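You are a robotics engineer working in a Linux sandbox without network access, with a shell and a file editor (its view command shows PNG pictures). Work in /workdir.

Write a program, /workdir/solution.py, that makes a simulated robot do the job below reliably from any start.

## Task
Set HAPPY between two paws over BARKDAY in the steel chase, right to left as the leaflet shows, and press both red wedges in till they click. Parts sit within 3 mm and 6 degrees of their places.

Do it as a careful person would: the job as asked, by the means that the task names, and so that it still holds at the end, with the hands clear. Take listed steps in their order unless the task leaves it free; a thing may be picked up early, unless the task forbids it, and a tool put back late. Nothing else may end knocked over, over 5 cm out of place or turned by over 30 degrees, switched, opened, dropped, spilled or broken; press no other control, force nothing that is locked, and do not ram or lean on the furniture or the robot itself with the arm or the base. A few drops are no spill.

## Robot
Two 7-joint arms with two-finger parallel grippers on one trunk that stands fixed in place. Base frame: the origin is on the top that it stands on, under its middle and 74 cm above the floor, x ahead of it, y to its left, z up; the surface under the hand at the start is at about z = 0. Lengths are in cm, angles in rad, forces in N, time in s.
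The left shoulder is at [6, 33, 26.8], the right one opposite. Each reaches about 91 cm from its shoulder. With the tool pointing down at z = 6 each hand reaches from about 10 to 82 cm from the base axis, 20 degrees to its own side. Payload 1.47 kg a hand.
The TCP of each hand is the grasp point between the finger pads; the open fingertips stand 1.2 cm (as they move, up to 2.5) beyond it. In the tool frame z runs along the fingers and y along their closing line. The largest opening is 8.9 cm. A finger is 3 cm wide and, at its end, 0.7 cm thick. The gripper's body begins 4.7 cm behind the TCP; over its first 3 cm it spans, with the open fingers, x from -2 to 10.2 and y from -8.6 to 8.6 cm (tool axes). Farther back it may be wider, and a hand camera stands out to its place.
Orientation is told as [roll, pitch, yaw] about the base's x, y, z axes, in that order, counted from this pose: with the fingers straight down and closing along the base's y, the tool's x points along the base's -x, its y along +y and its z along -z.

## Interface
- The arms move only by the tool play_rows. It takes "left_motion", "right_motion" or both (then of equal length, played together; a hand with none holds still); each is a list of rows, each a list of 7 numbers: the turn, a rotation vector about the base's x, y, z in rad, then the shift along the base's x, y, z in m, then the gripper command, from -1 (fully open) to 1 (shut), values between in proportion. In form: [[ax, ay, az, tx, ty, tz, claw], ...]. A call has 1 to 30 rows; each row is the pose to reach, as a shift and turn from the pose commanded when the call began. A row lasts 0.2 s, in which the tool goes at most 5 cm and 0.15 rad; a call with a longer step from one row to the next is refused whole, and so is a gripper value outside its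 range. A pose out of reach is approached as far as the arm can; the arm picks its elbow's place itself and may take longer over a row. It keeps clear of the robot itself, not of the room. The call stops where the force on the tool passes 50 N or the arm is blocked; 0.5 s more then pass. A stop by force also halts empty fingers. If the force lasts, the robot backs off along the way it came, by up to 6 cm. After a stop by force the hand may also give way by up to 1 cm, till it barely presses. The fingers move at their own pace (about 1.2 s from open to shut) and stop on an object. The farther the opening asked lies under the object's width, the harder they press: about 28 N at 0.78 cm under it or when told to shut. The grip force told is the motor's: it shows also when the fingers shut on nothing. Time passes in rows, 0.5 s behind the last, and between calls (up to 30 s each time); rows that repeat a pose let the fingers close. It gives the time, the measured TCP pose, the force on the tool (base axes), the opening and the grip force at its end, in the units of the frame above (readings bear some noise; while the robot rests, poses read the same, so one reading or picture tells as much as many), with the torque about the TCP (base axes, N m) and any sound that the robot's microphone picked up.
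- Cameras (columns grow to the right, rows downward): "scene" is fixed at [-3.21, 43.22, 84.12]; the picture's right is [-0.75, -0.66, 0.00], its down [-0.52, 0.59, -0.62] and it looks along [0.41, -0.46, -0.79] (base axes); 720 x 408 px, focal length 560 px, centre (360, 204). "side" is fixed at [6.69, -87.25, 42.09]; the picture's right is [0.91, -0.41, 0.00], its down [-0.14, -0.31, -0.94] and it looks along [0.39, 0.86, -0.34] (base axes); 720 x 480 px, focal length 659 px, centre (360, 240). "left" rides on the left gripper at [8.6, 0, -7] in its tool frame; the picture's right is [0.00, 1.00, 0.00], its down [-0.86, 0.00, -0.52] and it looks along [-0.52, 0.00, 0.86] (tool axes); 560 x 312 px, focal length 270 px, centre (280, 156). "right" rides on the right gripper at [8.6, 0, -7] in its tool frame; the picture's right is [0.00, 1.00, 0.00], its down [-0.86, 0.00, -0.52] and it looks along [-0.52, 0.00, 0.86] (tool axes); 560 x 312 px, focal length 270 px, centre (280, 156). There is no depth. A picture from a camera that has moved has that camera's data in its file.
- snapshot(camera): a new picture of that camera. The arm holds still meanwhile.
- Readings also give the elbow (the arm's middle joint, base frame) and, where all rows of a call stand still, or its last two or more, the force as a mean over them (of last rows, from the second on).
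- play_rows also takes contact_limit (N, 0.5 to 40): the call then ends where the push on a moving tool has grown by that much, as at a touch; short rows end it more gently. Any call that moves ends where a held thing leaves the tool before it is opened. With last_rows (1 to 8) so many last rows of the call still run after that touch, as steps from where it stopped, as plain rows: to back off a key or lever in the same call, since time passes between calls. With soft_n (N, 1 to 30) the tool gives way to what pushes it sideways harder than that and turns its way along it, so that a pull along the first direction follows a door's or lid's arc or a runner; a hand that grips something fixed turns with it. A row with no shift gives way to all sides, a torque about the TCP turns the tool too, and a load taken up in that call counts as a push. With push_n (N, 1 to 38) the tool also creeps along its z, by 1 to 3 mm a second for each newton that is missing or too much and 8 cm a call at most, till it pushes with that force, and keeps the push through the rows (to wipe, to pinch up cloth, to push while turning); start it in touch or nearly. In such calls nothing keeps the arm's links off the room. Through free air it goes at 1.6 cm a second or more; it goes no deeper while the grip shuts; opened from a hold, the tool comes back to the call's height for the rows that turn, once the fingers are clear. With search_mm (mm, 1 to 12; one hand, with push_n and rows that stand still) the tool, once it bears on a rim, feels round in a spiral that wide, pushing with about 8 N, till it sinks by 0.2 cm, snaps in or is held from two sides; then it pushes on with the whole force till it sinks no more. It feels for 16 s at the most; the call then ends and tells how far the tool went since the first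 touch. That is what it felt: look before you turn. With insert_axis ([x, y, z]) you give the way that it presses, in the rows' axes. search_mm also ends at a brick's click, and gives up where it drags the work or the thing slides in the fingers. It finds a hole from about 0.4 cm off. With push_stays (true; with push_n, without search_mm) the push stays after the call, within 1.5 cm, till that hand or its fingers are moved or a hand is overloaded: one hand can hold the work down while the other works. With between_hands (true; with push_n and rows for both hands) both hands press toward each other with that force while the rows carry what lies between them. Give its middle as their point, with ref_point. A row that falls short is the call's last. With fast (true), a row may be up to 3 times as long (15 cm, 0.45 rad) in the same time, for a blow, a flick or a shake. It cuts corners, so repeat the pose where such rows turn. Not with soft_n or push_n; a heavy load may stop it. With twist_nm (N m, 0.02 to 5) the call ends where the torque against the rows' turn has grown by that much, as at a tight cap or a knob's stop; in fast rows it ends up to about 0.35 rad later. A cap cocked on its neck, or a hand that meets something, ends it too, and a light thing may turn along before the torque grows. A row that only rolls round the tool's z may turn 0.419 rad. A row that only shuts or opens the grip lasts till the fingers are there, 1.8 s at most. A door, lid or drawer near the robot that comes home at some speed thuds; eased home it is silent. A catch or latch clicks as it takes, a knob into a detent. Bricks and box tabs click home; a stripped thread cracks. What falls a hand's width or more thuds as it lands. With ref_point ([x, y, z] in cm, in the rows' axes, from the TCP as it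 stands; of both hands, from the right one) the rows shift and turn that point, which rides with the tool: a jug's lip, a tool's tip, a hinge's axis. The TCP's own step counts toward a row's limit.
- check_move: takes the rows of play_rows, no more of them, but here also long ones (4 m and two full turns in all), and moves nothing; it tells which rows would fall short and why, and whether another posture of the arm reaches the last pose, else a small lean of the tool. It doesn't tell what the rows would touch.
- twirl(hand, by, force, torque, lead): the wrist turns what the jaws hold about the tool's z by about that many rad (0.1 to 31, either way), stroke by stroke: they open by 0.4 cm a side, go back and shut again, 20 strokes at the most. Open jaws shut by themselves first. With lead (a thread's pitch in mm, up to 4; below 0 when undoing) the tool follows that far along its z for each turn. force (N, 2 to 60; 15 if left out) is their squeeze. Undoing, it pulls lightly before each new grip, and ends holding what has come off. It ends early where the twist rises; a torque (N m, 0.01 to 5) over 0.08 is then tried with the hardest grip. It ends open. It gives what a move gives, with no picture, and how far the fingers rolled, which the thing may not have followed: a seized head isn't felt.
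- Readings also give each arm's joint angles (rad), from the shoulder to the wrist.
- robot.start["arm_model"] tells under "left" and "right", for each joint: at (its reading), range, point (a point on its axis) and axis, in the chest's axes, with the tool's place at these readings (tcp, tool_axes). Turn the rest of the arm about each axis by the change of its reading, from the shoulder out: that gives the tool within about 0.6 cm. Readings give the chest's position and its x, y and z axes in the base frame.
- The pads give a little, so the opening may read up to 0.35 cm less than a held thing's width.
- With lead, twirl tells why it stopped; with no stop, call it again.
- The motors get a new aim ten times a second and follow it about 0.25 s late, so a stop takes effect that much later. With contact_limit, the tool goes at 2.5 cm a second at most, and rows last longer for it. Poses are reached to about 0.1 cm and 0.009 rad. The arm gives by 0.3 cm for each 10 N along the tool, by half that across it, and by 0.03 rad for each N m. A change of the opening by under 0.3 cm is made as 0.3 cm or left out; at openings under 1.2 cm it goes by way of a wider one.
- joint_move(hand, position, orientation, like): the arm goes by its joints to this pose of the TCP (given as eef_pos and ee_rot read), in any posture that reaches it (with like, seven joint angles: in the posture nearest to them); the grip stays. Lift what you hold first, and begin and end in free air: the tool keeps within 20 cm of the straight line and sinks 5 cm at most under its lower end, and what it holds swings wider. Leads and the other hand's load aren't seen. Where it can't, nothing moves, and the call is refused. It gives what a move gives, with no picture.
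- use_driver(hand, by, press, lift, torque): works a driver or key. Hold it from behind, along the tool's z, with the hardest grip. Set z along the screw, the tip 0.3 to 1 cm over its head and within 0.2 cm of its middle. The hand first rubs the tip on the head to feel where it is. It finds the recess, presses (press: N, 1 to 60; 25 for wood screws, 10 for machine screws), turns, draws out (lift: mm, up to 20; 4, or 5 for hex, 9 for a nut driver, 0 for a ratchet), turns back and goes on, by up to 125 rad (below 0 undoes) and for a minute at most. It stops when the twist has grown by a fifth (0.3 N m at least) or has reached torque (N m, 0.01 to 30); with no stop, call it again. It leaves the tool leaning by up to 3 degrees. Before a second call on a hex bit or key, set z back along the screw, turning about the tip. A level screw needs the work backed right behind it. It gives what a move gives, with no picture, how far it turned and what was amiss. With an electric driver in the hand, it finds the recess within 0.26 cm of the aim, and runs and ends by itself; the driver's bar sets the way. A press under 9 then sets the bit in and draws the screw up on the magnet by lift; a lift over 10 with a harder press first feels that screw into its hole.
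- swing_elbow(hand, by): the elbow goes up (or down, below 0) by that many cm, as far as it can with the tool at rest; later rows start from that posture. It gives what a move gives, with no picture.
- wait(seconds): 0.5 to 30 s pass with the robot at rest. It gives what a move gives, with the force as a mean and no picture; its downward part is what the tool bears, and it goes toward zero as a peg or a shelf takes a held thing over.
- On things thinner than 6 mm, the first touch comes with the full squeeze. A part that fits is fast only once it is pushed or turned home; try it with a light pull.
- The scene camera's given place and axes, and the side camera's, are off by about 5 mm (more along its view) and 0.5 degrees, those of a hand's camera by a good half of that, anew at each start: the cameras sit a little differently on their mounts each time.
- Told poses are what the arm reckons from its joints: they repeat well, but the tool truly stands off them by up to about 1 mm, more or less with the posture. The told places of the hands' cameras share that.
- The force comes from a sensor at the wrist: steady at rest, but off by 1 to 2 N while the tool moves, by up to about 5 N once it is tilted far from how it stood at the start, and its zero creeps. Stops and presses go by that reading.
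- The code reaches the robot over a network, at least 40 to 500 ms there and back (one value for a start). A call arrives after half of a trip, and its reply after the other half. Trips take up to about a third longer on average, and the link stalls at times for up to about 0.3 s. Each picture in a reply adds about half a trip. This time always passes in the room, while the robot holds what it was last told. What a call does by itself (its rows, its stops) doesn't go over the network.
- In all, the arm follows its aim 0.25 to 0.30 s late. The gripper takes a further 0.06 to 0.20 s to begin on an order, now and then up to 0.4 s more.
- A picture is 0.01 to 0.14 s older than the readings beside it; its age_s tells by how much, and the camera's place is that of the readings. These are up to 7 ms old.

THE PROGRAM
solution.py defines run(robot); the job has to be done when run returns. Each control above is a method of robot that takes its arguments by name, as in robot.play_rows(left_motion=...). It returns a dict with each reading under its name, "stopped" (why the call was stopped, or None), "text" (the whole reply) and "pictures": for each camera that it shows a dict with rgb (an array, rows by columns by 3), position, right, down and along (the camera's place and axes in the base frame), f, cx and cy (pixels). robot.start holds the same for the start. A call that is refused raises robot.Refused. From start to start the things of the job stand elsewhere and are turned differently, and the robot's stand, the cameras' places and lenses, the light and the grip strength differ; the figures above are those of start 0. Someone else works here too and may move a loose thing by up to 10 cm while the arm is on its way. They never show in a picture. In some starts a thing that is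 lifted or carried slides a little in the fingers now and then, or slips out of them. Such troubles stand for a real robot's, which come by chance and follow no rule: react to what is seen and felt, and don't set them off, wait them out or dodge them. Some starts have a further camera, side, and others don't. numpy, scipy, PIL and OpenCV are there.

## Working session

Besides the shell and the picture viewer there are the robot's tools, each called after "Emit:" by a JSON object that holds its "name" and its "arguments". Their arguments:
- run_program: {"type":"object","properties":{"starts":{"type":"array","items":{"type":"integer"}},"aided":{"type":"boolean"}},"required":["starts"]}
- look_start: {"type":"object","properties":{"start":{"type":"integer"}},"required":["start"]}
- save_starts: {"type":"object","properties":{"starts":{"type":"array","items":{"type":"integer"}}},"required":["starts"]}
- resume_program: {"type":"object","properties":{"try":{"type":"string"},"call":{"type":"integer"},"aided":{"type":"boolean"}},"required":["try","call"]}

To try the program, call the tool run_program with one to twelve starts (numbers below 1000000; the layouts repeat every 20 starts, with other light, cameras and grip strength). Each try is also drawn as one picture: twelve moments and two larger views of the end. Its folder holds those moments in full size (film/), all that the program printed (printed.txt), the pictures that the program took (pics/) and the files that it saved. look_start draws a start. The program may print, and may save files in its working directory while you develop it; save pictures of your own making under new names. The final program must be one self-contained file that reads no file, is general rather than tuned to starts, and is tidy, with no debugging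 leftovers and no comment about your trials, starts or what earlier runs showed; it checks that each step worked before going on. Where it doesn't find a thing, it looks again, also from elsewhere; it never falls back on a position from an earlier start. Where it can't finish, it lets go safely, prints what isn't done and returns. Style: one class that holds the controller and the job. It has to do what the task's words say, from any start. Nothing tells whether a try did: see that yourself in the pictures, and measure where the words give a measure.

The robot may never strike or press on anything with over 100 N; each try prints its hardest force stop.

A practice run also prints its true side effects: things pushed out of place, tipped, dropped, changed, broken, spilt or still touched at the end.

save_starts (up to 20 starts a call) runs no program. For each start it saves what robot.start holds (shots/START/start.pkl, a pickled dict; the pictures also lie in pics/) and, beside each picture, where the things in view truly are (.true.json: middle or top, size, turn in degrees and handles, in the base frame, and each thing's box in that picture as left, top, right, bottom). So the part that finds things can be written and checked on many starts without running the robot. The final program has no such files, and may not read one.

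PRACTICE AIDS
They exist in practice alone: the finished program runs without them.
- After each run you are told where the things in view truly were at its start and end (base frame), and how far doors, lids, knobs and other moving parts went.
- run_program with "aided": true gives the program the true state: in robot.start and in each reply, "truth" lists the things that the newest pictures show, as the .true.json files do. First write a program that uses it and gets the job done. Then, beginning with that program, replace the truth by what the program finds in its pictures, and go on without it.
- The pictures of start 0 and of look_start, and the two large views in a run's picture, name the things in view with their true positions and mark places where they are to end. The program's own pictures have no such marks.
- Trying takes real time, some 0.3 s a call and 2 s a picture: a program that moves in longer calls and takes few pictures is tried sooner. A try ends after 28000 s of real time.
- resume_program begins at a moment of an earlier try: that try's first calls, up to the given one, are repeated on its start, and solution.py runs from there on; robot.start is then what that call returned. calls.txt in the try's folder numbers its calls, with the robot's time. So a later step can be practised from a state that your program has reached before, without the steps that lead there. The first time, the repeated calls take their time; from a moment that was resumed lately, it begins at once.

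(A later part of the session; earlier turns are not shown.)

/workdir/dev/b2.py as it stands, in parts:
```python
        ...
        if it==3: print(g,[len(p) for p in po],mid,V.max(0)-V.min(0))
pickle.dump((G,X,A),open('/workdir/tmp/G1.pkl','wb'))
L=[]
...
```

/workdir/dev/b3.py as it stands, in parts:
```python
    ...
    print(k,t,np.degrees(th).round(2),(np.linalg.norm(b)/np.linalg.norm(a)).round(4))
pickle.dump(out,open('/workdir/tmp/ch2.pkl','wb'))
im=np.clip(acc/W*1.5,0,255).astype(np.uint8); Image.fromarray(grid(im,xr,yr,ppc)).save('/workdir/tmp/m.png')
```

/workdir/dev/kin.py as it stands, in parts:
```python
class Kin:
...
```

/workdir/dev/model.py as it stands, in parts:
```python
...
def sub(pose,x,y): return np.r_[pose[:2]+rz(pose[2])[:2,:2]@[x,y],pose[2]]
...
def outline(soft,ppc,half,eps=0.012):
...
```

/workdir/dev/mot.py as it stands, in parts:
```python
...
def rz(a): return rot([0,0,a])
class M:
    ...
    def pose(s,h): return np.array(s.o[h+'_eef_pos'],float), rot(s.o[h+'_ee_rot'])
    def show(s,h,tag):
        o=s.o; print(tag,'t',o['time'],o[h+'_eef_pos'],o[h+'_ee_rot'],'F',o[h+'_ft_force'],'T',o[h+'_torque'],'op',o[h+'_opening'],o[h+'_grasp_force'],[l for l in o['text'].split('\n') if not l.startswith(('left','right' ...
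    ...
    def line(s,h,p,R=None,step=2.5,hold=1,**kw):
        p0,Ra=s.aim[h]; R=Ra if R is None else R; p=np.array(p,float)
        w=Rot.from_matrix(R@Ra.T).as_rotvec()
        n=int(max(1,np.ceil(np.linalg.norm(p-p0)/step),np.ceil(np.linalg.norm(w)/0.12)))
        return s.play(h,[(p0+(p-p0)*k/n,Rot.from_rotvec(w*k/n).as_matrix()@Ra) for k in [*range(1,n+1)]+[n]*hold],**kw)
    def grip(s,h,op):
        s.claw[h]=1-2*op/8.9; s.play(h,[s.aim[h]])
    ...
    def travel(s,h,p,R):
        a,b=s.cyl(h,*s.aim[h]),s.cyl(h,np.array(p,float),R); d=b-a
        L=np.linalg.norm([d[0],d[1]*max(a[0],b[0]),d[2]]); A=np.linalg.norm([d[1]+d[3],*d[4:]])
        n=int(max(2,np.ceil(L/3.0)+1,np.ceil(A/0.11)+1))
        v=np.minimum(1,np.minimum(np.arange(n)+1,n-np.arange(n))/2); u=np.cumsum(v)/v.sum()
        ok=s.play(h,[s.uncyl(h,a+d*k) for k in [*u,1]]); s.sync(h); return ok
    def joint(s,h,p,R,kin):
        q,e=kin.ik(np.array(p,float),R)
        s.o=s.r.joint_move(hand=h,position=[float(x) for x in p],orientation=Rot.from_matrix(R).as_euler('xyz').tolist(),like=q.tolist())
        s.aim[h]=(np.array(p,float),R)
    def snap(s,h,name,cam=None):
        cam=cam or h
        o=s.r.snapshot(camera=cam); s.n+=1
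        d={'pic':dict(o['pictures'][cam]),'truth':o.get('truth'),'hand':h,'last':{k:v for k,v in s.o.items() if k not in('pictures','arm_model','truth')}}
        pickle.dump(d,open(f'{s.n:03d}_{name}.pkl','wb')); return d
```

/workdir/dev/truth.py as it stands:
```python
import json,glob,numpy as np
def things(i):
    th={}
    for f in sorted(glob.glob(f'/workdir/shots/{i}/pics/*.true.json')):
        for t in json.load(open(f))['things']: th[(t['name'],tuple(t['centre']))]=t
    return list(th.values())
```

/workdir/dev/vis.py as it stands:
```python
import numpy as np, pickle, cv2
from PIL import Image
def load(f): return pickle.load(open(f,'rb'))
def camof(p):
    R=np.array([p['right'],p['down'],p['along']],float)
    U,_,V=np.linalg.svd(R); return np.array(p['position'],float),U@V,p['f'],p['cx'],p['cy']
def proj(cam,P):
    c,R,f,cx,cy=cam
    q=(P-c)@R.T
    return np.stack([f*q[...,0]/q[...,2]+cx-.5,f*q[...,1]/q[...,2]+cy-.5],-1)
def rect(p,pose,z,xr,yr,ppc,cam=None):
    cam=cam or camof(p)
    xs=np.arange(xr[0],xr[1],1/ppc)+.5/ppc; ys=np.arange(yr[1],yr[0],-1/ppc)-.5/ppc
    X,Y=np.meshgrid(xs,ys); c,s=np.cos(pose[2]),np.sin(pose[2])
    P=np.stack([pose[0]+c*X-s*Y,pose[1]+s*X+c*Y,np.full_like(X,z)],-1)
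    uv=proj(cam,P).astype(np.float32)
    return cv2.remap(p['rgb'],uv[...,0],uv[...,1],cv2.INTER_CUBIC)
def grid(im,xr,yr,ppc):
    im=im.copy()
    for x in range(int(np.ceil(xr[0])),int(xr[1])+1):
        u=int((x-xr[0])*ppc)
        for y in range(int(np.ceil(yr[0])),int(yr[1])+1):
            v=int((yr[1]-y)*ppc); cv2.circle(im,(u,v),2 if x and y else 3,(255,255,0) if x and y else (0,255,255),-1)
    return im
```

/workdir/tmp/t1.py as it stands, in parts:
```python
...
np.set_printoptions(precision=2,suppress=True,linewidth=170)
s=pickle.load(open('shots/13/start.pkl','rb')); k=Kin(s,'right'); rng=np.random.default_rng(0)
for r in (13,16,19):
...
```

```bash
cd /workdir; cat > tmp/t2.py <<'E'
import sys; sys.path.insert(0,'dev')
from truth import things
import numpy as np
for i in range(20):
    T=things(i); ch=[t for t in T if 'chase' in t['name']][0]
    P=[t for t in T if 'chase' not in t['name']]
    L=[t for t in P if t['centre'][1]>ch['centre'][1]]; R=[t for t in P if t['centre'][1]<ch['centre'][1]]
    f=lambda Q,b:[round(x,1) for x in (min(np.hypot(t['centre'][0]-6,t['centre'][1]-b) for t in Q),max(np.hypot(t['centre'][0]-6,t['centre'][1]-b) for t in Q))]
    print(i,ch['centre'][:2],ch['yaw'],'L',np.mean([t['centre'][:2] for t in L],0).round(0),L[0]['yaw'],*map(float,f(L,33)+f(L,-33)),'R',np.mean([t['centre'][:2] for t in R],0).round(0),R[0]['yaw'],*map(float,f(R,-33)+f(R,33)))
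print([(t['name'],t['centre'],t['yaw']) for t in things(13)])
E
python3 tmp/t2.py
cat > dev/ex7.py <<'E'
def run(robot):
    m=M(robot); kin={h:Kin(robot.start,h) for h in m.aim}
    T=robot.start['truth']; ch=T[0]; P=T[1:]; h='right'
    C=np.array([*ch['centre'][:2],0]); cy=np.radians(ch['yaw'])
    m.joint(h,[30,-36,30],rz(1.57),kin[h]); m.show(h,'home'); m.grip(h,3.6)
    Q=sorted(P,key=lambda t:np.hypot(t['centre'][0]-6,t['centre'][1]+33))
    def J(): print('    q',m.o[h+'_joint angles'],m.o[h+'_elbow'])
    for sg in (1,-1):
        try:
            m.o=robot.joint_move(hand=h,position=[30,-36,20],orientation=[0,0,1.57*sg],like=[0.5*sg,0,-0.5*sg,2.5,2.8*sg,-0.7,-1.5*sg]); m.aim[h]=(np.array([30,-36,20.]),rz(1.57*sg)); m.show(h,'flip'); J(); m.snap(h,'s',cam='scene')
        except robot.Refused as e: print('refused',e); continue
        for t in (Q[3],Q[1],Q[0]):
            p=np.array([*t['centre'][:2],0]); y=np.radians(t['yaw'])+(np.pi if sg>0 else 0)
            print(t['name'],np.hypot(p[0]-6,p[1]+33))
            m.travel(h,p+[0,0,11],rz(y)); m.show(h,'hover'); J()
            m.line(h,p+[0,0,6.2],step=0.5,contact_limit=5); m.show(h,'down'); J(); m.snap(h,'s',cam='scene')
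            m.line(h,p+[0,0,11])
        m.travel(h,C+[0,0,11],rz(cy+(np.pi if sg>0 else 0))); m.show(h,'chase'); J()
        m.line(h,m.aim[h][0]+[0,0,10])
        m.joint(h,[30,-36,30],rz(1.57),kin[h]); m.show(h,'home'); J()
E
cat dev/base.py dev/kin.py dev/mot.py dev/ex7.py > solution.py
```

```text
0 [37.1, -5.5] 79.0 L [33. 18.] -92.0 25.2 37.2 50.4 68.1 R [ 37. -32.] -69.0 26.2 37.6 64.5 81.7
1 [34.9, 2.2] -18.0 L [35. 28.] -74.0 23.4 35.3 60.2 76.8 R [ 36. -24.] -68.0 28.0 35.8 56.0 73.3
2 [34.0, -14.4] 173.0 L [35.  6.] -68.0 29.9 47.6 42.1 56.0 R [ 40. -46.] -101.0 32.7 41.6 77.7 95.0
3 [26.9, -3.4] -90.0 L [26. 24.] -126.0 18.3 27.9 52.3 70.1 R [ 25. -32.] -106.0 14.9 25.0 59.4 76.9
4 [22.6, -14.7] 93.0 L [21. 12.] -72.0 15.5 33.3 39.9 57.0 R [ 28. -41.] -94.0 18.7 29.4 69.1 86.8
5 [31.9, -13.9] 53.0 L [29. 13.] -91.0 22.5 37.5 43.2 61.0 R [ 36. -41.] -92.0 26.6 36.2 71.1 88.8
6 [28.3, -9.4] 158.0 L [25. 16.] -98.0 19.1 32.6 45.0 62.7 R [ 29. -34.] -115.0 18.1 29.0 62.5 78.8
7 [25.5, -0.6] 149.0 L [21. 23.] -104.0 14.3 23.7 50.9 67.7 R [ 24. -27.] -104.0 13.5 25.9 53.7 71.4
8 [31.2, -3.7] -68.0 L [28. 22.] -116.0 21.7 29.2 51.7 68.8 R [ 30. -31.] -79.0 20.9 29.1 60.2 77.8
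9 [37.7, 0.8] -91.0 L [31. 27.] -92.0 22.5 30.7 57.3 75.0 R [ 38. -28.] -114.0 27.4 39.5 61.5 76.7
10 [32.3, -4.6] 144.0 L [34. 20.] -79.0 23.4 37.6 51.9 68.9 R [ 37. -28.] -80.0 27.9 35.1 59.7 77.5
11 [33.0, -12.8] 149.0 L [30. 12.] -74.0 22.7 39.8 44.2 60.5 R [ 34. -38.] -78.0 22.6 34.6 67.8 85.3
12 [20.4, -15.9] -85.0 L [17. 13.] -94.0 13.8 30.9 39.5 57.0 R [ 22. -39.] -90.0 12.6 23.4 65.1 82.7
13 [27.8, -20.3] -81.0 L [21.  7.] -56.0 20.1 37.3 36.5 51.2 R [ 26. -48.] -72.0 16.7 33.8 75.2 91.9
14 [30.7, 1.6] 39.0 L [31. 27.] -94.0 22.3 30.3 57.4 75.2 R [ 32. -24.] -69.0 23.8 31.4 54.6 71.7
15 [34.9, -9.7] -155.0 L [34. 13.] -117.0 31.1 38.7 46.7 63.8 R [ 34. -35.] -93.0 24.3 31.7 64.7 82.5
16 [33.2, -0.3] 24.0 L [33. 29.] -85.0 23.7 32.4 59.8 77.4 R [ 33. -25.] -71.0 25.0 32.7 56.5 73.7
17 [31.5, -17.3] -99.0 L [32.  8.] -113.0 30.8 41.9 40.3 57.8 R [ 33. -45.] -103.0 25.5 34.6 73.9 91.3
18 [30.6, -7.7] 138.0 L [31. 15.] -89.0 23.3 37.7 46.3 63.8 R [ 31. -37.] -109.0 21.2 30.0 65.6 82.6
19 [35.7, -5.5] 174.0 L [32. 23.] -64.0 18.9 34.9 54.7 70.2 R [ 36. -28.] -103.0 25.2 35.9 59.9 76.7
[('steel type chase', [27.8, -20.3, 0.9], -81.0), ('paw print type', [25.0, 6.4, 3.6], -56.0), ('letter h type', [31.4, -55.3, 3.6], -72.0), ('letter a type', [27.4, 3.0, 3.6], -56.0), ('letter p type', [17.7, 6.5, 3.6], -56.0), ('letter p type', [27.6, -43.4, 3.6], -72.0), ('letter y type', [17.9, 16.8, 3.6], -56.0), ('paw print type', [20.5, -41.2, 3.6], -72.0), ('letter b type', [22.6, 9.9, 3.6], -56.0), ('letter a type', [22.5, -0.4, 3.6], -56.0), ('letter r type', [23.1, -49.2, 3.6], -72.0), ('letter k type', [12.9, 13.4, 3.6], -56.0), ('letter d type', [26.3, -39.4, 3.6], -72.0), ('letter a type', [30.1, -51.3, 3.6], -72.0), ('letter y type', [24.4, -53.2, 3.6], -72.0), ('red locking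 wedge', [20.1, 3.0, 3.5], -56.0)]
```

Emit:
{"name": "run_program", "arguments": {"starts": [13], "aided": true}}

```text
start 13: the program ran to its end; ended at 67 s after 36 calls; force stops 0; side effects: none; picture: runs/009_start13/film.png
truly, at the start (base frame, cm): steel type chase middle [27.8, -20.3, 0.9], turned -81.0 degrees; paw print type middle [25.0, 6.4, 3.6], turned -56.0 degrees; letter h type middle [31.4, -55.3, 3.6], turned -72.0 degrees; letter a type middle [27.4, 3.0, 3.6], turned -56.0 degrees; letter p type middle [17.7, 6.5, 3.6], turned -56.0 degrees; letter p type middle [27.6, -43.4, 3.6], turned -72.0 degrees; letter y type middle [17.9, 16.8, 3.6], turned -56.0 degrees; paw print type middle [20.5, -41.2, 3.6], turned -72.0 degrees; letter b type middle [22.6, 9.9, 3.6], turned -56.0 degrees; letter a type middle [22.5, -0.4, 3.6], turned -56.0 degrees; letter r type middle [23.1, -49.2, 3.6], turned -72.0 degrees; letter k type middle [12.9, 13.4, 3.6], turned -56.0 degrees; letter d type middle [26.3, -39.4, 3.6], turned -72.0 degrees; letter a type middle [30.1, -51.3, 3.6], turned -72.0 degrees; letter y type middle [24.4, -53.2, 3.6], turned -72.0 degrees; red locking wedge middle [20.1, 3.0, 3.5], turned -56.0 degrees
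truly, at the end (base frame, cm): steel type chase middle [27.8, -20.3, 0.9], turned -81.0 degrees; paw print type middle [25.0, 6.4, 3.6], turned -56.0 degrees; letter h type middle [31.4, -55.3, 3.6], turned -72.0 degrees; letter a type middle [27.4, 3.0, 3.6], turned -56.0 degrees; letter p type middle [17.7, 6.5, 3.6], turned -56.0 degrees; letter p type middle [27.6, -43.4, 3.6], turned -72.0 degrees; letter y type middle [17.9, 16.8, 3.6], turned -56.0 degrees; paw print type middle [20.5, -41.2, 3.6], turned -72.0 degrees; letter b type middle [22.6, 9.9, 3.6], turned -56.0 degrees; letter a type middle [22.5, -0.4, 3.6], turned -56.0 degrees; letter r type middle [23.1, -49.2, 3.6], turned -72.0 degrees; letter k type middle [12.9, 13.4, 3.6], turned -56.0 degrees; letter d type middle [26.3, -39.4, 3.6], turned -72.0 degrees; letter a type middle [30.1, -51.3, 3.6], turned -72.0 degrees; letter y type middle [24.4, -53.2, 3.6], turned -72.0 degrees; red locking wedge middle [20.1, 3.0, 3.5], turned -56.0 degrees
01] op 3.58 0.1 []
    q [0.709, -0.639, -0.853, 2.806, 2.519, -0.887, -1.499] [-2.6, -45.6, 52.39]
down t 25.4 [20.52, -41.17, 6.23] [-0.001, 0.003, 1.887] F [-0.1, 0.1, 0.1] T [-0.02, -0.02, 0.0] op 3.58 0.1 []
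    q [0.791, -0.456, -1.004, 2.852, 2.48, -0.653, -1.497] [1.9, -43.51, 54.4]
chase t 29.8 [27.83, -20.27, 11.03] [0.0, 0.0, 1.726] F [0.1, 0.0, 0.2] T [0.0, 0.01, 0.0] op 3.58 0.0 []
    q [1.566, -0.056, -1.005, 2.449, 3.07, -0.726, -1.114] [10.41, -31.91, 56.21]
home t 35.9 [29.95, -36.06, 29.94] [0.0, 0.002, 1.57] F [-0.1, 0.3, 0.1] T [-0.05, -0.02, 0.0] op 3.58 0.1 []
    q [-0.147, -0.84, 0.014, 2.508, 0.01, 1.471, 1.433] [-12.1, -30.19, 50.29]
flip t 40.4 [29.97, -35.98, 20.05] [0.004, 0.0, -1.574] F [0.0, 0.2, 0.0] T [-0.03, 0.0, 0.0] op 3.58 0.1 []
    q [-0.646, -0.253, 0.433, 2.363, -3.016, -1.009, 1.283] [5.09, -29.59, 56.39]
letter p type 23.973318502034715
hover t 42.4 [27.58, -43.41, 11.03] [0.002, 0.005, -1.256] F [0.0, 0.0, -0.2] T [0.0, 0.0, 0.01] op 3.58 0.1 []
    q [-1.148, -0.086, 0.654, 2.492, -3.054, -0.723, 0.696] [9.6, -33.19, 56.4]
down t 45.2 [27.58, -43.36, 6.15] [-0.002, -0.002, -1.258] F [-0.1, 0.0, 0.1] T [0.0, 0.0, 0.01] op 3.58 0.1 []
    q [-2.358, -0.18, 1.796, 2.543, -2.824, -0.581, 0.431] [14.1, -32.09, 55.42]
letter d type 21.284971223847123
hover t 48.0 [26.32, -39.38, 10.95] [-0.002, -0.002, -1.258] F [-0.1, 0.0, 0.2] T [0.0, -0.02, 0.01] op 3.58 0.0 []
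    q [-1.552, -0.379, 1.025, 2.618, -2.681, -0.784, 0.36] [10.31, -24.59, 54.99]
down t 50.8 [26.25, -39.34, 6.17] [-0.002, 0.0, -1.258] F [-0.3, 0.1, -0.1] T [-0.02, -0.04, 0.0] op 3.58 0.0 []
    q [-1.852, -0.276, 1.36, 2.658, -2.655, -0.6, 0.347] [12.89, -27.79, 55.31]
paw print type 16.658031096140984
hover t 53.8 [20.47, -41.2, 10.99] [-0.002, -0.002, -1.258] F [-0.1, 0.0, 0.2] T [0.0, -0.01, 0.0] op 3.58 0.1 []
    q [-1.51, -0.496, 0.73, 2.775, -2.688, -0.803, 0.089] [8.91, -22.29, 54.41]
down t 56.6 [20.49, -41.2, 6.24] [-0.002, 0.0, -1.258] F [0.0, 0.1, 0.0] T [-0.02, -0.01, 0.0] op 3.58 0.1 []
    q [-1.593, -0.312, 0.876, 2.812, -2.7, -0.579, 0.14] [10.2, -27.29, 55.7]
chase t 61.0 [27.79, -20.3, 10.98] [0.004, 0.002, -1.41] F [-0.3, -0.1, 0.1] T [0.02, -0.05, 0.0] op 3.58 0.0 []
    q [-1.204, -0.785, 1.314, 2.564, -2.232, -1.052, 0.857] [3.7, -12.7, 48.5]
home t 66.7 [29.98, -35.95, 29.95] [-0.004, 0.0, 1.571] F [-0.1, -0.2, 0.4] T [0.03, -0.01, 0.0] op 3.58 0.0 []
    q [-0.145, -0.841, 0.014, 2.51, 0.01, 1.47, 1.436] [-12.09, -30.3, 50.22]
```

```bash
cd /workdir; cut -c1-220 runs/009_start13/printed.txt | head -22; python3 - <<'E'
import glob,pickle,numpy as np
from PIL import Image
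fs=sorted(glob.glob('runs/009_start13/*_s.pkl'))
ims=[pickle.load(open(f,'rb'))['pic']['rgb'] for f in fs]
Image.fromarray(np.vstack([np.hstack([ims[0],ims[3]]),np.hstack([ims[4],ims[7]])])).save('tmp/a.png')
E
```

```text
home t 2.2 [29.97, -35.9, 29.96] [0.003, 0.003, 1.572] F [0.0, -0.1, 0.1] T [0.01, 0.0, 0.0] op 8.9 0.0 []
flip t 9.1 [29.97, -36.03, 20.02] [0.002, 0.002, 1.568] F [0.3, -0.1, 0.0] T [0.01, 0.04, 0.0] op 3.58 0.1 []
    q [0.85, -0.344, -0.778, 2.37, 2.862, -1.04, -1.321] [4.6, -40.2, 55.58]
letter p type 23.973318502034715
hover t 11.0 [27.57, -43.41, 10.97] [0.003, -0.003, 1.888] F [-0.2, 0.2, 0.1] T [-0.05, -0.03, 0.01] op 3.58 0.1 []
    q [0.986, -0.309, -1.243, 2.519, 2.721, -0.777, -1.817] [6.1, -41.81, 55.21]
down t 13.9 [27.61, -43.42, 6.22] [0.003, -0.002, 1.887] F [0.1, -0.2, 0.2] T [0.02, 0.01, 0.0] op 3.58 0.0 []
    q [1.379, -0.295, -1.641, 2.562, 2.625, -0.628, -1.719] [9.4, -42.7, 54.7]
letter d type 21.284971223847123
hover t 16.7 [26.27, -39.45, 10.98] [0.003, -0.002, 1.887] F [-0.1, -0.2, 0.1] T [0.03, -0.02, 0.01] op 3.58 0.0 []
    q [0.953, -0.38, -1.031, 2.616, 2.677, -0.787, -1.592] [4.79, -42.4, 55.01]
down t 19.5 [26.34, -39.36, 6.25] [-0.001, 0.003, 1.887] F [-0.1, 0.0, 0.3] T [-0.02, -0.02, 0.0] op 3.58 0.1 []
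    q [1.222, -0.262, -1.339, 2.658, 2.669, -0.593, -1.597] [8.6, -40.8, 55.39]
paw print type 16.658031096140984
hover t 22.6 [20.49, -41.2, 11.02] [-0.003, 0.003, 1.887] F [0.1, -0.1, 0.0] T [0.01, 0.02, 0.01] op 3.58 0.1 []
    q [0.709, -0.639, -0.853, 2.806, 2.519, -0.887, -1.499] [-2.6, -45.6, 52.39]
down t 25.4 [20.52, -41.17, 6.23] [-0.001, 0.003, 1.887] F [-0.1, 0.1, 0.1] T [-0.02, -0.02, 0.0] op 3.58 0.1 []
    q [0.791, -0.456, -1.004, 2.852, 2.48, -0.653, -1.497] [1.9, -43.51, 54.4]
chase t 29.8 [27.83, -20.27, 11.03] [0.0, 0.0, 1.726] F [0.1, 0.0, 0.2] T [0.0, 0.01, 0.0] op 3.58 0.0 []
    q [1.566, -0.056, -1.005, 2.449, 3.07, -0.726, -1.114] [10.41, -31.91, 56.21]
home t 35.9 [29.95, -36.06, 29.94] [0.0, 0.002, 1.57] F [-0.1, 0.3, 0.1] T [-0.05, -0.02, 0.0] op 3.58 0.1 []
    q [-0.147, -0.84, 0.014, 2.508, 0.01, 1.471, 1.433] [-12.1, -30.19, 50.29]
```

View /workdir/tmp/a.png

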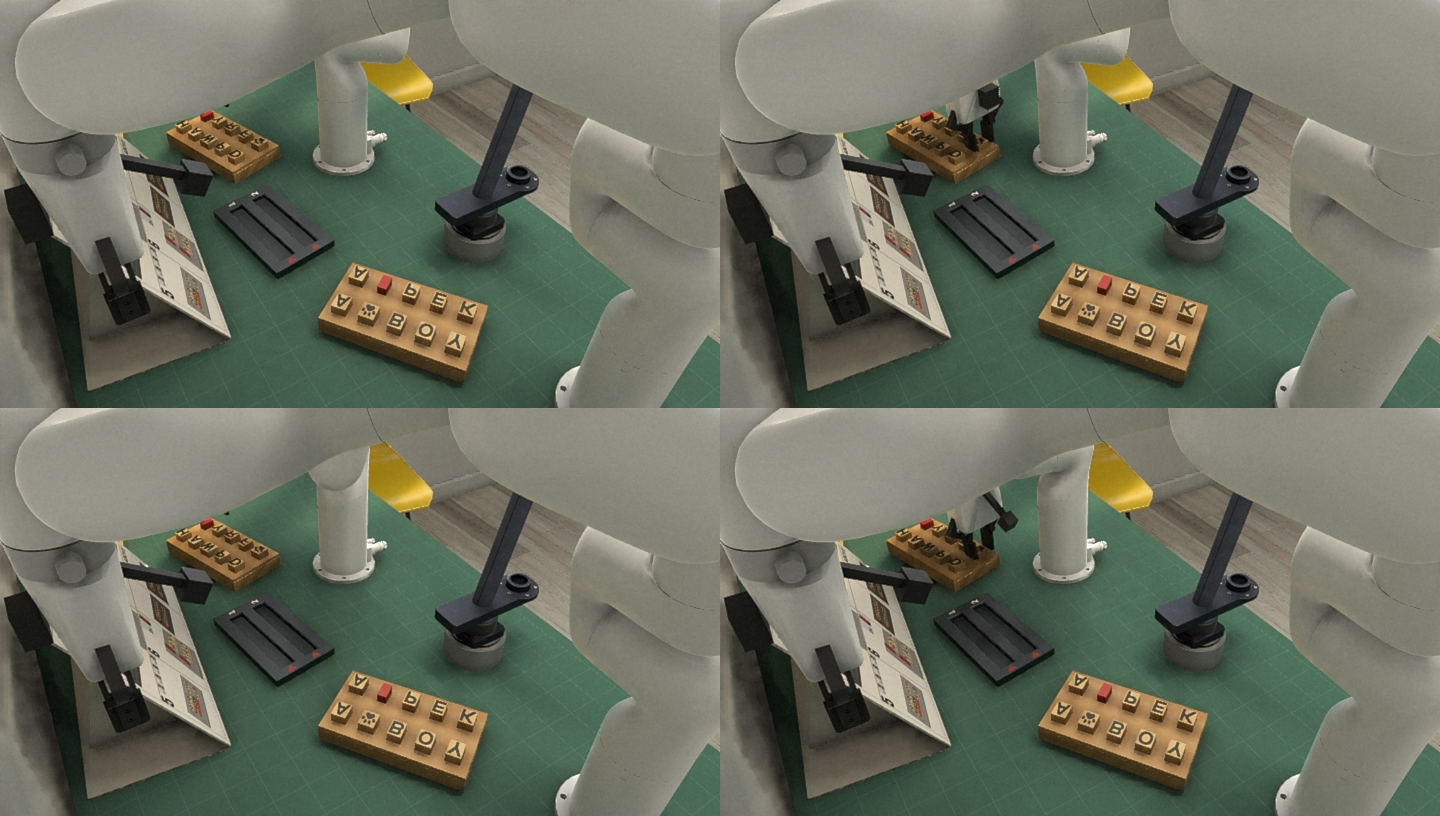

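```bash
cd /workdir; cat > dev/ex7.py <<'E'
def run(robot):
    m=M(robot); kin={h:Kin(robot.start,h) for h in m.aim}
    T=robot.start['truth']; ch=T[0]; P=T[1:]
    C=np.array([*ch['centre'][:2],0]); cy=np.radians(ch['yaw'])
    home={'left':([30,36,30],rz(-1.57)),'right':([30,-36,30],rz(1.57))}
    for h in home:
        p,R=m.aim[h]; m.line(h,[p[0]-3,p[1],max(p[2],32)])
    for h in home: m.joint(h,*home[h],kin[h]); m.grip(h,3.6)
    for h in home:
      b=m.base[h]
      Q=sorted(P,key=lambda t:np.hypot(*(t['centre'][:2]-b)))
      def J(tag): print(h,tag,m.o['time'],'err',m.pose(h)[0]-m.aim[h][0],'F',m.o[h+'_ft_force'],'q',m.o[h+'_joint angles'],m.o[h+'_elbow'],m.o['stopped'])
      for sg in (1,-1):
        p=np.array([30,b[1],22.])
        try:
            k=kin[h].ax[0][2]
            m.o=robot.joint_move(hand=h,position=p.tolist(),orientation=[0,0,1.57*sg],like=[0.8*sg*k,-0.3,-0.8*sg*k,2.4,2.8*sg*k,-1.0,-1.4*sg*k]); m.aim[h]=(p,rz(1.57*sg)); J('flip')
        except robot.Refused as e: print('refused',e); continue
        for t in (Q[1],Q[0]):
            p=np.array([*t['centre'][:2],0]); y=np.radians(t['yaw'])+(np.pi if sg>0 else 0)
            print(t['name'],np.hypot(*(p[:2]-b)))
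            m.travel(h,p+[0,0,11],rz(y)); J('hover')
            if m.o['stopped']: break
            m.line(h,p+[0,0,6.2],step=0.5,contact_limit=5); J('down'); m.snap(h,'s',cam='scene')
            m.line(h,p+[0,0,11])
        m.travel(h,C+[0,0,11],rz(cy+(np.pi if np.sin(cy)*sg<0 else 0))); J('chase')
        m.line(h,m.aim[h][0]+[0,0,10])
        m.joint(h,*home[h],kin[h]); J('home')
E
cat dev/base.py dev/kin.py dev/mot.py dev/ex7.py > solution.py
```

```text
(no output)
```

Emit:
{"name": "run_program", "arguments": {"starts": [12], "aided": true}}

```text
start 12: the program ran to its end; ended at 139 s after 54 calls; force stops 0; side effects: none; picture: runs/010_start12/film.png
truly, at the start (base frame, cm): steel type chase middle [20.4, -15.9, 0.9], turned -85.0 degrees; paw print type middle [20.1, 9.5, 3.6], turned -94.0 degrees; letter h type middle [24.2, -47.7, 3.6], turned -90.0 degrees; letter a type middle [19.8, 5.3, 3.6], turned -94.0 degrees; letter p type middle [14.4, 14.1, 3.6], turned -94.0 degrees; letter p type middle [24.3, -35.1, 3.6], turned -90.0 degrees; letter y type middle [21.0, 22.0, 3.6], turned -94.0 degrees; paw print type middle [18.4, -30.9, 3.6], turned -90.0 degrees; letter b type middle [20.4, 13.7, 3.6], turned -94.0 degrees; letter a type middle [13.8, 5.7, 3.6], turned -94.0 degrees; letter r type middle [18.3, -39.3, 3.6], turned -90.0 degrees; letter k type middle [15.0, 22.5, 3.6], turned -94.0 degrees; letter d type middle [24.4, -30.9, 3.6], turned -90.0 degrees; letter a type middle [24.3, -43.5, 3.6], turned -90.0 degrees; letter y type middle [18.3, -43.5, 3.6], turned -90.0 degrees; red locking wedge middle [14.1, 9.9, 3.5], turned -94.0 degrees
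truly, at the end (base frame, cm): steel type chase middle [20.4, -15.9, 0.9], turned -85.0 degrees; paw print type middle [20.1, 9.5, 3.6], turned -94.0 degrees; letter h type middle [24.2, -47.7, 3.6], turned -90.0 degrees; letter a type middle [19.8, 5.3, 3.6], turned -94.0 degrees; letter p type middle [14.4, 14.1, 3.6], turned -94.0 degrees; letter p type middle [24.3, -35.1, 3.6], turned -90.0 degrees; letter y type middle [21.0, 22.0, 3.6], turned -94.0 degrees; paw print type middle [18.4, -30.9, 3.6], turned -90.0 degrees; letter b type middle [20.4, 13.7, 3.6], turned -94.0 degrees; letter a type middle [13.8, 5.7, 3.6], turned -94.0 degrees; letter r type middle [18.3, -39.3, 3.6], turned -90.0 degrees; letter k type middle [15.0, 22.5, 3.6], turned -94.0 degrees; letter d type middle [24.4, -30.9, 3.6], turned -90.0 degrees; letter a type middle [24.3, -43.5, 3.6], turned -90.0 degrees; letter y type middle [18.3, -43.5, 3.6], turned -90.0 degrees; red locking wedge middle [14.1, 9.9, 3.5], turned -94.0 degrees
[2.7, 39.9, 55.61] None
left down 69.7 err [0.   0.02 0.02] F [0.0, 0.0, 0.4] q [1.136, -0.274, -0.209, 2.876, 3.03, -0.538, -0.614] [5.72, 36.2, 56.42] None
left chase 75.2 err [0. 0. 0.] F [0.7, 0.0, 0.3] q [3.065, -0.876, -1.541, 2.292, 2.145, -1.157, 0.536] [28.7, 29.5, 45.72] None
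left home 82.1 err [-0.01  0.03 -0.07] F [0.0, 0.1, 0.0] q [-0.148, -0.841, 0.014, 2.51, 0.012, 1.47, 1.431] [-12.11, 30.19, 50.29] None
right flip 88.4 err [-0.04  0.01  0.03] F [-0.3, -0.1, 0.0] q [0.859, -0.346, -0.672, 2.335, 2.902, -1.094, -1.241] [4.5, -39.71, 55.79] None
letter r type 13.819551367537224
right hover 91.2 err [ 0.01  0.   -0.01] F [-0.1, -0.2, -0.2] q [0.572, -0.658, -0.681, 2.88, 2.615, -0.874, -1.208] [-4.6, -43.71, 52.51] None
right down 94.3 err [-0.02 -0.01 -0.02] F [-0.1, 0.0, 0.1] q [0.632, -0.476, -0.794, 2.934, 2.559, -0.639, -1.185] [-0.03, -42.0, 54.51] None
paw print type 12.57656550891379
right hover 97.9 err [0. 0. 0.] F [0.1, -0.1, 0.0] q [0.593, -0.628, -0.628, 2.878, 2.663, -0.855, -1.18] [-3.69, -43.3, 52.99] None
right down 99.0 err [ 0.27 -7.09  4.83] F [0.0, -0.1, 0.1] q [0.592, -0.63, -0.628, 2.878, 2.663, -0.855, -1.18] [-3.69, -43.3, 52.99] None
right chase 104.0 err [0. 0. 0.] F [-0.1, 0.1, 0.1] q [0.885, -0.396, -0.215, 2.635, 3.039, -0.897, -0.904] [2.71, -38.81, 55.8] None
right home 110.7 err [-0.02 -0.02  0.  ] F [-0.1, 0.0, 0.0] q [-0.147, -0.841, 0.014, 2.51, 0.01, 1.47, 1.435] [-12.11, -30.2, 50.19] None
right flip 115.4 err [ 0.01 -0.03  0.02] F [0.0, 0.0, -0.1] q [-0.831, -0.335, 0.654, 2.332, -2.915, -1.093, 1.26] [4.5, -26.6, 55.81] None
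letter r type 13.819551367537224
right hover 118.1 err [-0.04  0.01 -0.01] F [0.2, 0.3, 0.1] q [-0.862, -0.457, 0.271, 2.836, -2.971, -0.756, 0.829] [1.62, -25.69, 55.31] None
right down 121.3 err [-0.02  0.01 -0.02] F [-0.1, -0.1, -0.1] q [-0.883, -0.284, 0.319, 2.88, -2.972, -0.541, 0.85] [5.11, -29.29, 56.3] None
paw print type 12.57656550891379
right hover 124.8 err [0. 0. 0.] F [-0.1, -0.1, 0.0] q [-0.85, -0.476, 0.326, 2.841, -2.932, -0.766, 0.86] [1.3, -25.08, 55.12] None
right down 126.0 err [ 0.29 -7.17  4.79] F [-0.1, -0.1, 0.0] q [-0.85, -0.475, 0.325, 2.841, -2.932, -0.766, 0.86] [1.3, -25.08, 55.12] None
right chase 131.0 err [0. 0. 0.] F [-0.1, -0.3, -0.2] q [-0.59, -0.689, 0.78, 2.691, -2.595, -1.051, 1.25] [-4.98, -21.19, 51.81] None
right home 139.1 err [0.01 0.04 0.  ] F [0.0, -0.3, 0.0] q [-0.15, -0.841, 0.019, 2.508, 0.012, 1.471, 1.429] [-12.1, -30.2, 50.3] None
```

```bash
cd /workdir; cut -c1-330 runs/010_start12/printed.txt
```

```text
left flip 22.4 err [-0.01  0.01 -0.03] F [-0.4, -0.1, -0.1] q [-0.85, -0.342, 0.665, 2.335, -2.904, -1.091, 1.248] [4.5, 26.41, 55.79] None
letter y type 18.601075237738275
left hover 25.1 err [-0.01  0.04  0.  ] F [0.2, -0.4, 0.0] q [-0.574, -0.522, 0.908, 2.728, -2.585, -0.831, 1.374] [-1.7, 23.1, 53.8] None
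left down 28.3 err [-0.02 -0.03  0.02] F [-0.2, 0.0, 0.1] q [-0.714, -0.356, 1.112, 2.766, -2.573, -0.614, 1.396] [2.98, 24.23, 55.09] None
letter k type 13.82931668593933
left hover 33.2 err [-0.01 -0.04 -0.02] F [0.1, -0.4, -0.1] q [0.213, -0.503, 0.445, 2.845, -2.841, -0.782, 1.89] [-4.2, 32.89, 54.79] None
left down 36.4 err [-0.02  0.03 -0.02] F [-0.1, 0.2, 0.0] q [0.166, -0.33, 0.524, 2.894, -2.829, -0.56, 1.897] [0.4, 31.29, 55.98] None
left chase 43.2 err [-0.01 -0.01 -0.01] F [-0.1, -0.6, 0.2] q [-1.388, -0.962, 2.197, 1.302, -2.365, -1.255, 2.445] [5.49, 6.88, 41.11] None
left home 51.0 err [-0.02 -0.05  0.  ] F [0.2, 0.3, 0.1] q [-0.147, -0.836, 0.016, 2.505, 0.012, 1.475, 1.436] [-12.0, 30.32, 50.3] None
left flip 56.4 err [-0.02  0.03 -0.03] F [-0.5, -0.2, 0.3] q [0.846, -0.344, -0.663, 2.337, 2.904, -1.091, -1.248] [4.51, 39.6, 55.8] None
letter y type 18.601075237738275
left hover 59.2 err [-0.01  0.01  0.01] F [0.0, 0.0, 0.2] q [0.995, -0.26, -0.298, 2.677, 3.025, -0.719, -0.841] [5.8, 36.11, 56.38] None
left down 62.4 err [-0.02 -0.03  0.01] F [0.1, 0.0, 0.5] q [1.009, -0.112, -0.34, 2.716, 3.067, -0.534, -0.909] [8.41, 32.49, 56.5] None
letter k type 13.82931668593933
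left hover 66.5 err [ 0.01  0.03 -0.02] F [0.0, -0.1, 0.2] q [1.035, -0.435, -0.122, 2.829, 3.065, -0.747, -0.663] [2.7, 39.9, 55.61] None
left down 69.7 err [0.   0.02 0.02] F [0.0, 0.0, 0.4] q [1.136, -0.274, -0.209, 2.876, 3.03, -0.538, -0.614] [5.72, 36.2, 56.42] None
left chase 75.2 err [0. 0. 0.] F [0.7, 0.0, 0.3] q [3.065, -0.876, -1.541, 2.292, 2.145, -1.157, 0.536] [28.7, 29.5, 45.72] None
left home 82.1 err [-0.01  0.03 -0.07] F [0.0, 0.1, 0.0] q [-0.148, -0.841, 0.014, 2.51, 0.012, 1.47, 1.431] [-12.11, 30.19, 50.29] None
right flip 88.4 err [-0.04  0.01  0.03] F [-0.3, -0.1, 0.0] q [0.859, -0.346, -0.672, 2.335, 2.902, -1.094, -1.241] [4.5, -39.71, 55.79] None
letter r type 13.819551367537224
right hover 91.2 err [ 0.01  0.   -0.01] F [-0.1, -0.2, -0.2] q [0.572, -0.658, -0.681, 2.88, 2.615, -0.874, -1.208] [-4.6, -43.71, 52.51] None
right down 94.3 err [-0.02 -0.01 -0.02] F [-0.1, 0.0, 0.1] q [0.632, -0.476, -0.794, 2.934, 2.559, -0.639, -1.185] [-0.03, -42.0, 54.51] None
paw print type 12.57656550891379
right hover 97.9 err [0. 0. 0.] F [0.1, -0.1, 0.0] q [0.593, -0.628, -0.628, 2.878, 2.663, -0.855, -1.18] [-3.69, -43.3, 52.99] None
right down 99.0 err [ 0.27 -7.09  4.83] F [0.0, -0.1, 0.1] q [0.592, -0.63, -0.628, 2.878, 2.663, -0.855, -1.18] [-3.69, -43.3, 52.99] None
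right chase 104.0 err [0. 0. 0.] F [-0.1, 0.1, 0.1] q [0.885, -0.396, -0.215, 2.635, 3.039, -0.897, -0.904] [2.71, -38.81, 55.8] None
right home 110.7 err [-0.02 -0.02  0.  ] F [-0.1, 0.0, 0.0] q [-0.147, -0.841, 0.014, 2.51, 0.01, 1.47, 1.435] [-12.11, -30.2, 50.19] None
right flip 115.4 err [ 0.01 -0.03  0.02] F [0.0, 0.0, -0.1] q [-0.831, -0.335, 0.654, 2.332, -2.915, -1.093, 1.26] [4.5, -26.6, 55.81] None
letter r type 13.819551367537224
right hover 118.1 err [-0.04  0.01 -0.01] F [0.2, 0.3, 0.1] q [-0.862, -0.457, 0.271, 2.836, -2.971, -0.756, 0.829] [1.62, -25.69, 55.31] None
right down 121.3 err [-0.02  0.01 -0.02] F [-0.1, -0.1, -0.1] q [-0.883, -0.284, 0.319, 2.88, -2.972, -0.541, 0.85] [5.11, -29.29, 56.3] None
paw print type 12.57656550891379
right hover 124.8 err [0. 0. 0.] F [-0.1, -0.1, 0.0] q [-0.85, -0.476, 0.326, 2.841, -2.932, -0.766, 0.86] [1.3, -25.08, 55.12] None
right down 126.0 err [ 0.29 -7.17  4.79] F [-0.1, -0.1, 0.0] q [-0.85, -0.475, 0.325, 2.841, -2.932, -0.766, 0.86] [1.3, -25.08, 55.12] None
right chase 131.0 err [0. 0. 0.] F [-0.1, -0.3, -0.2] q [-0.59, -0.689, 0.78, 2.691, -2.595, -1.051, 1.25] [-4.98, -21.19, 51.81] None
right home 139.1 err [0.01 0.04 0.  ] F [0.0, -0.3, 0.0] q [-0.15, -0.841, 0.019, 2.508, 0.012, 1.471, 1.429] [-12.1, -30.2, 50.3] None
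```

```bash
cd /workdir; cat > tmp/t3.py <<'E'
import sys; sys.path.insert(0,'dev')
from model import *
import glob
pics=[load('shots/13/start.pkl')['pictures']['scene'],load('shots/12/start.pkl')['pictures']['scene'],load('runs/008_start15/001_survey.pkl')['pic'],load(sorted(glob.glob('runs/008_start15/*survey.pkl'))[2])['pic']]
rows=[]
for z in (8,10,12):
    rows.append(np.hstack([grid(np.clip(rect(p,(0,0,0),z,(-14,14),(-14,14),14)*1.6,0,255).astype(np.uint8),(-14,14),(-14,14),14) for p in pics]))
Image.fromarray(np.vstack(rows)).save('tmp/a.png')
# digits
out=pickle.load(open('tmp/ch2.pkl','rb')); ppc=100
for y in (2.4,-2.4):
    acc=0
    for k,d,cam,p2 in out:
        q=sub(p2,0.01,0.02)+[0,0,np.radians(0.15)]
        im=rect(d['pic'],sub(q,9.2,y),1.72,(-.8,.8),(-.8,.8),ppc,cam)[...,0].astype(np.float32); lo,hi=np.percentile(im,30),np.percentile(im,93); acc=acc+(im-lo)/(hi-lo)
    po=outline((acc/len(out)).astype(np.float32),ppc,(.8,.8),.025)
    print(y,[' '.join(f'{a},{b}' for a,b in np.round(p*100).astype(int)) for p in po])
    acc=0
    for k,d,cam,p2 in out:
        q=sub(p2,0.01,0.02)+[0,0,np.radians(0.15)]
        im=rect(d['pic'],sub(q,-9.2,y),1.72,(-.9,.9),(-.9,.9),ppc,cam).astype(np.float32); im=im[...,0]-im[...,1]; lo,hi=np.percentile(im,30),np.percentile(im,93); acc=acc+(im-lo)/(hi-lo)
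    po=outline((acc/len(out)).astype(np.float32),ppc,(.9,.9),.02)
    print(y,[' '.join(f'{a},{b}' for a,b in np.round(p*100).astype(int)) for p in po])
G,X,A=pickle.load(open('tmp/G1.pkl','rb'))
print([' '.join(f'{x},{y}' for x,y in np.round(cv2.approxPolyDP((p*100).astype(np.float32),2.5,True)[:,0]).astype(int)) for p in G['*']])
E
python3 tmp/t3.py
```

```text
2.4 ['8,55 -14,54 -39,36 -41,26 -37,20 -16,29 -13,25 -13,-33 -17,-38 -39,-42 -40,-53 -36,-57 31,-58 38,-52 35,-40 17,-38 13,-33 13,48']
2.4 ['-37,59 -43,54 -46,45 -46,-41 -44,-59 -40,-64 -34,-66 -15,-56 47,-11 50,-3 47,3 36,13 -24,54']
-2.4 ['21,50 9,54 -16,53 -28,47 -36,37 -39,27 -34,21 -18,21 -2,35 6,32 11,23 8,13 -25,-18 -38,-36 -41,-50 -36,-57 30,-59 38,-54 38,-42 34,-38 -6,-34 25,-4 35,13 35,34']
-2.4 ['-37,59 -43,53 -45,43 -45,-51 -41,-64 -34,-67 -14,-56 37,-20 48,-10 50,-3 46,5 -20,52']
['-69,-65 -64,-77 -54,-89 -39,-96 3,-86 42,-96 59,-87 69,-71 67,-53 49,-24 23,1 6,10 -16,7 -51,-23 -67,-51', '-97,41 -102,31 -99,6 -82,-14 -64,-17 -55,-4 -59,23 -76,42 -87,45', '85,46 68,39 56,19 56,-6 69,-17 86,-14 102,8 102,31 97,39', '-38,96 -50,81 -51,56 -38,35 -23,31 -16,34 -8,46 -8,69 -18,89 -29,96', '29,96 13,84 6,59 14,40 21,33 32,30 40,33 49,43 53,68 51,80 40,94']
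```

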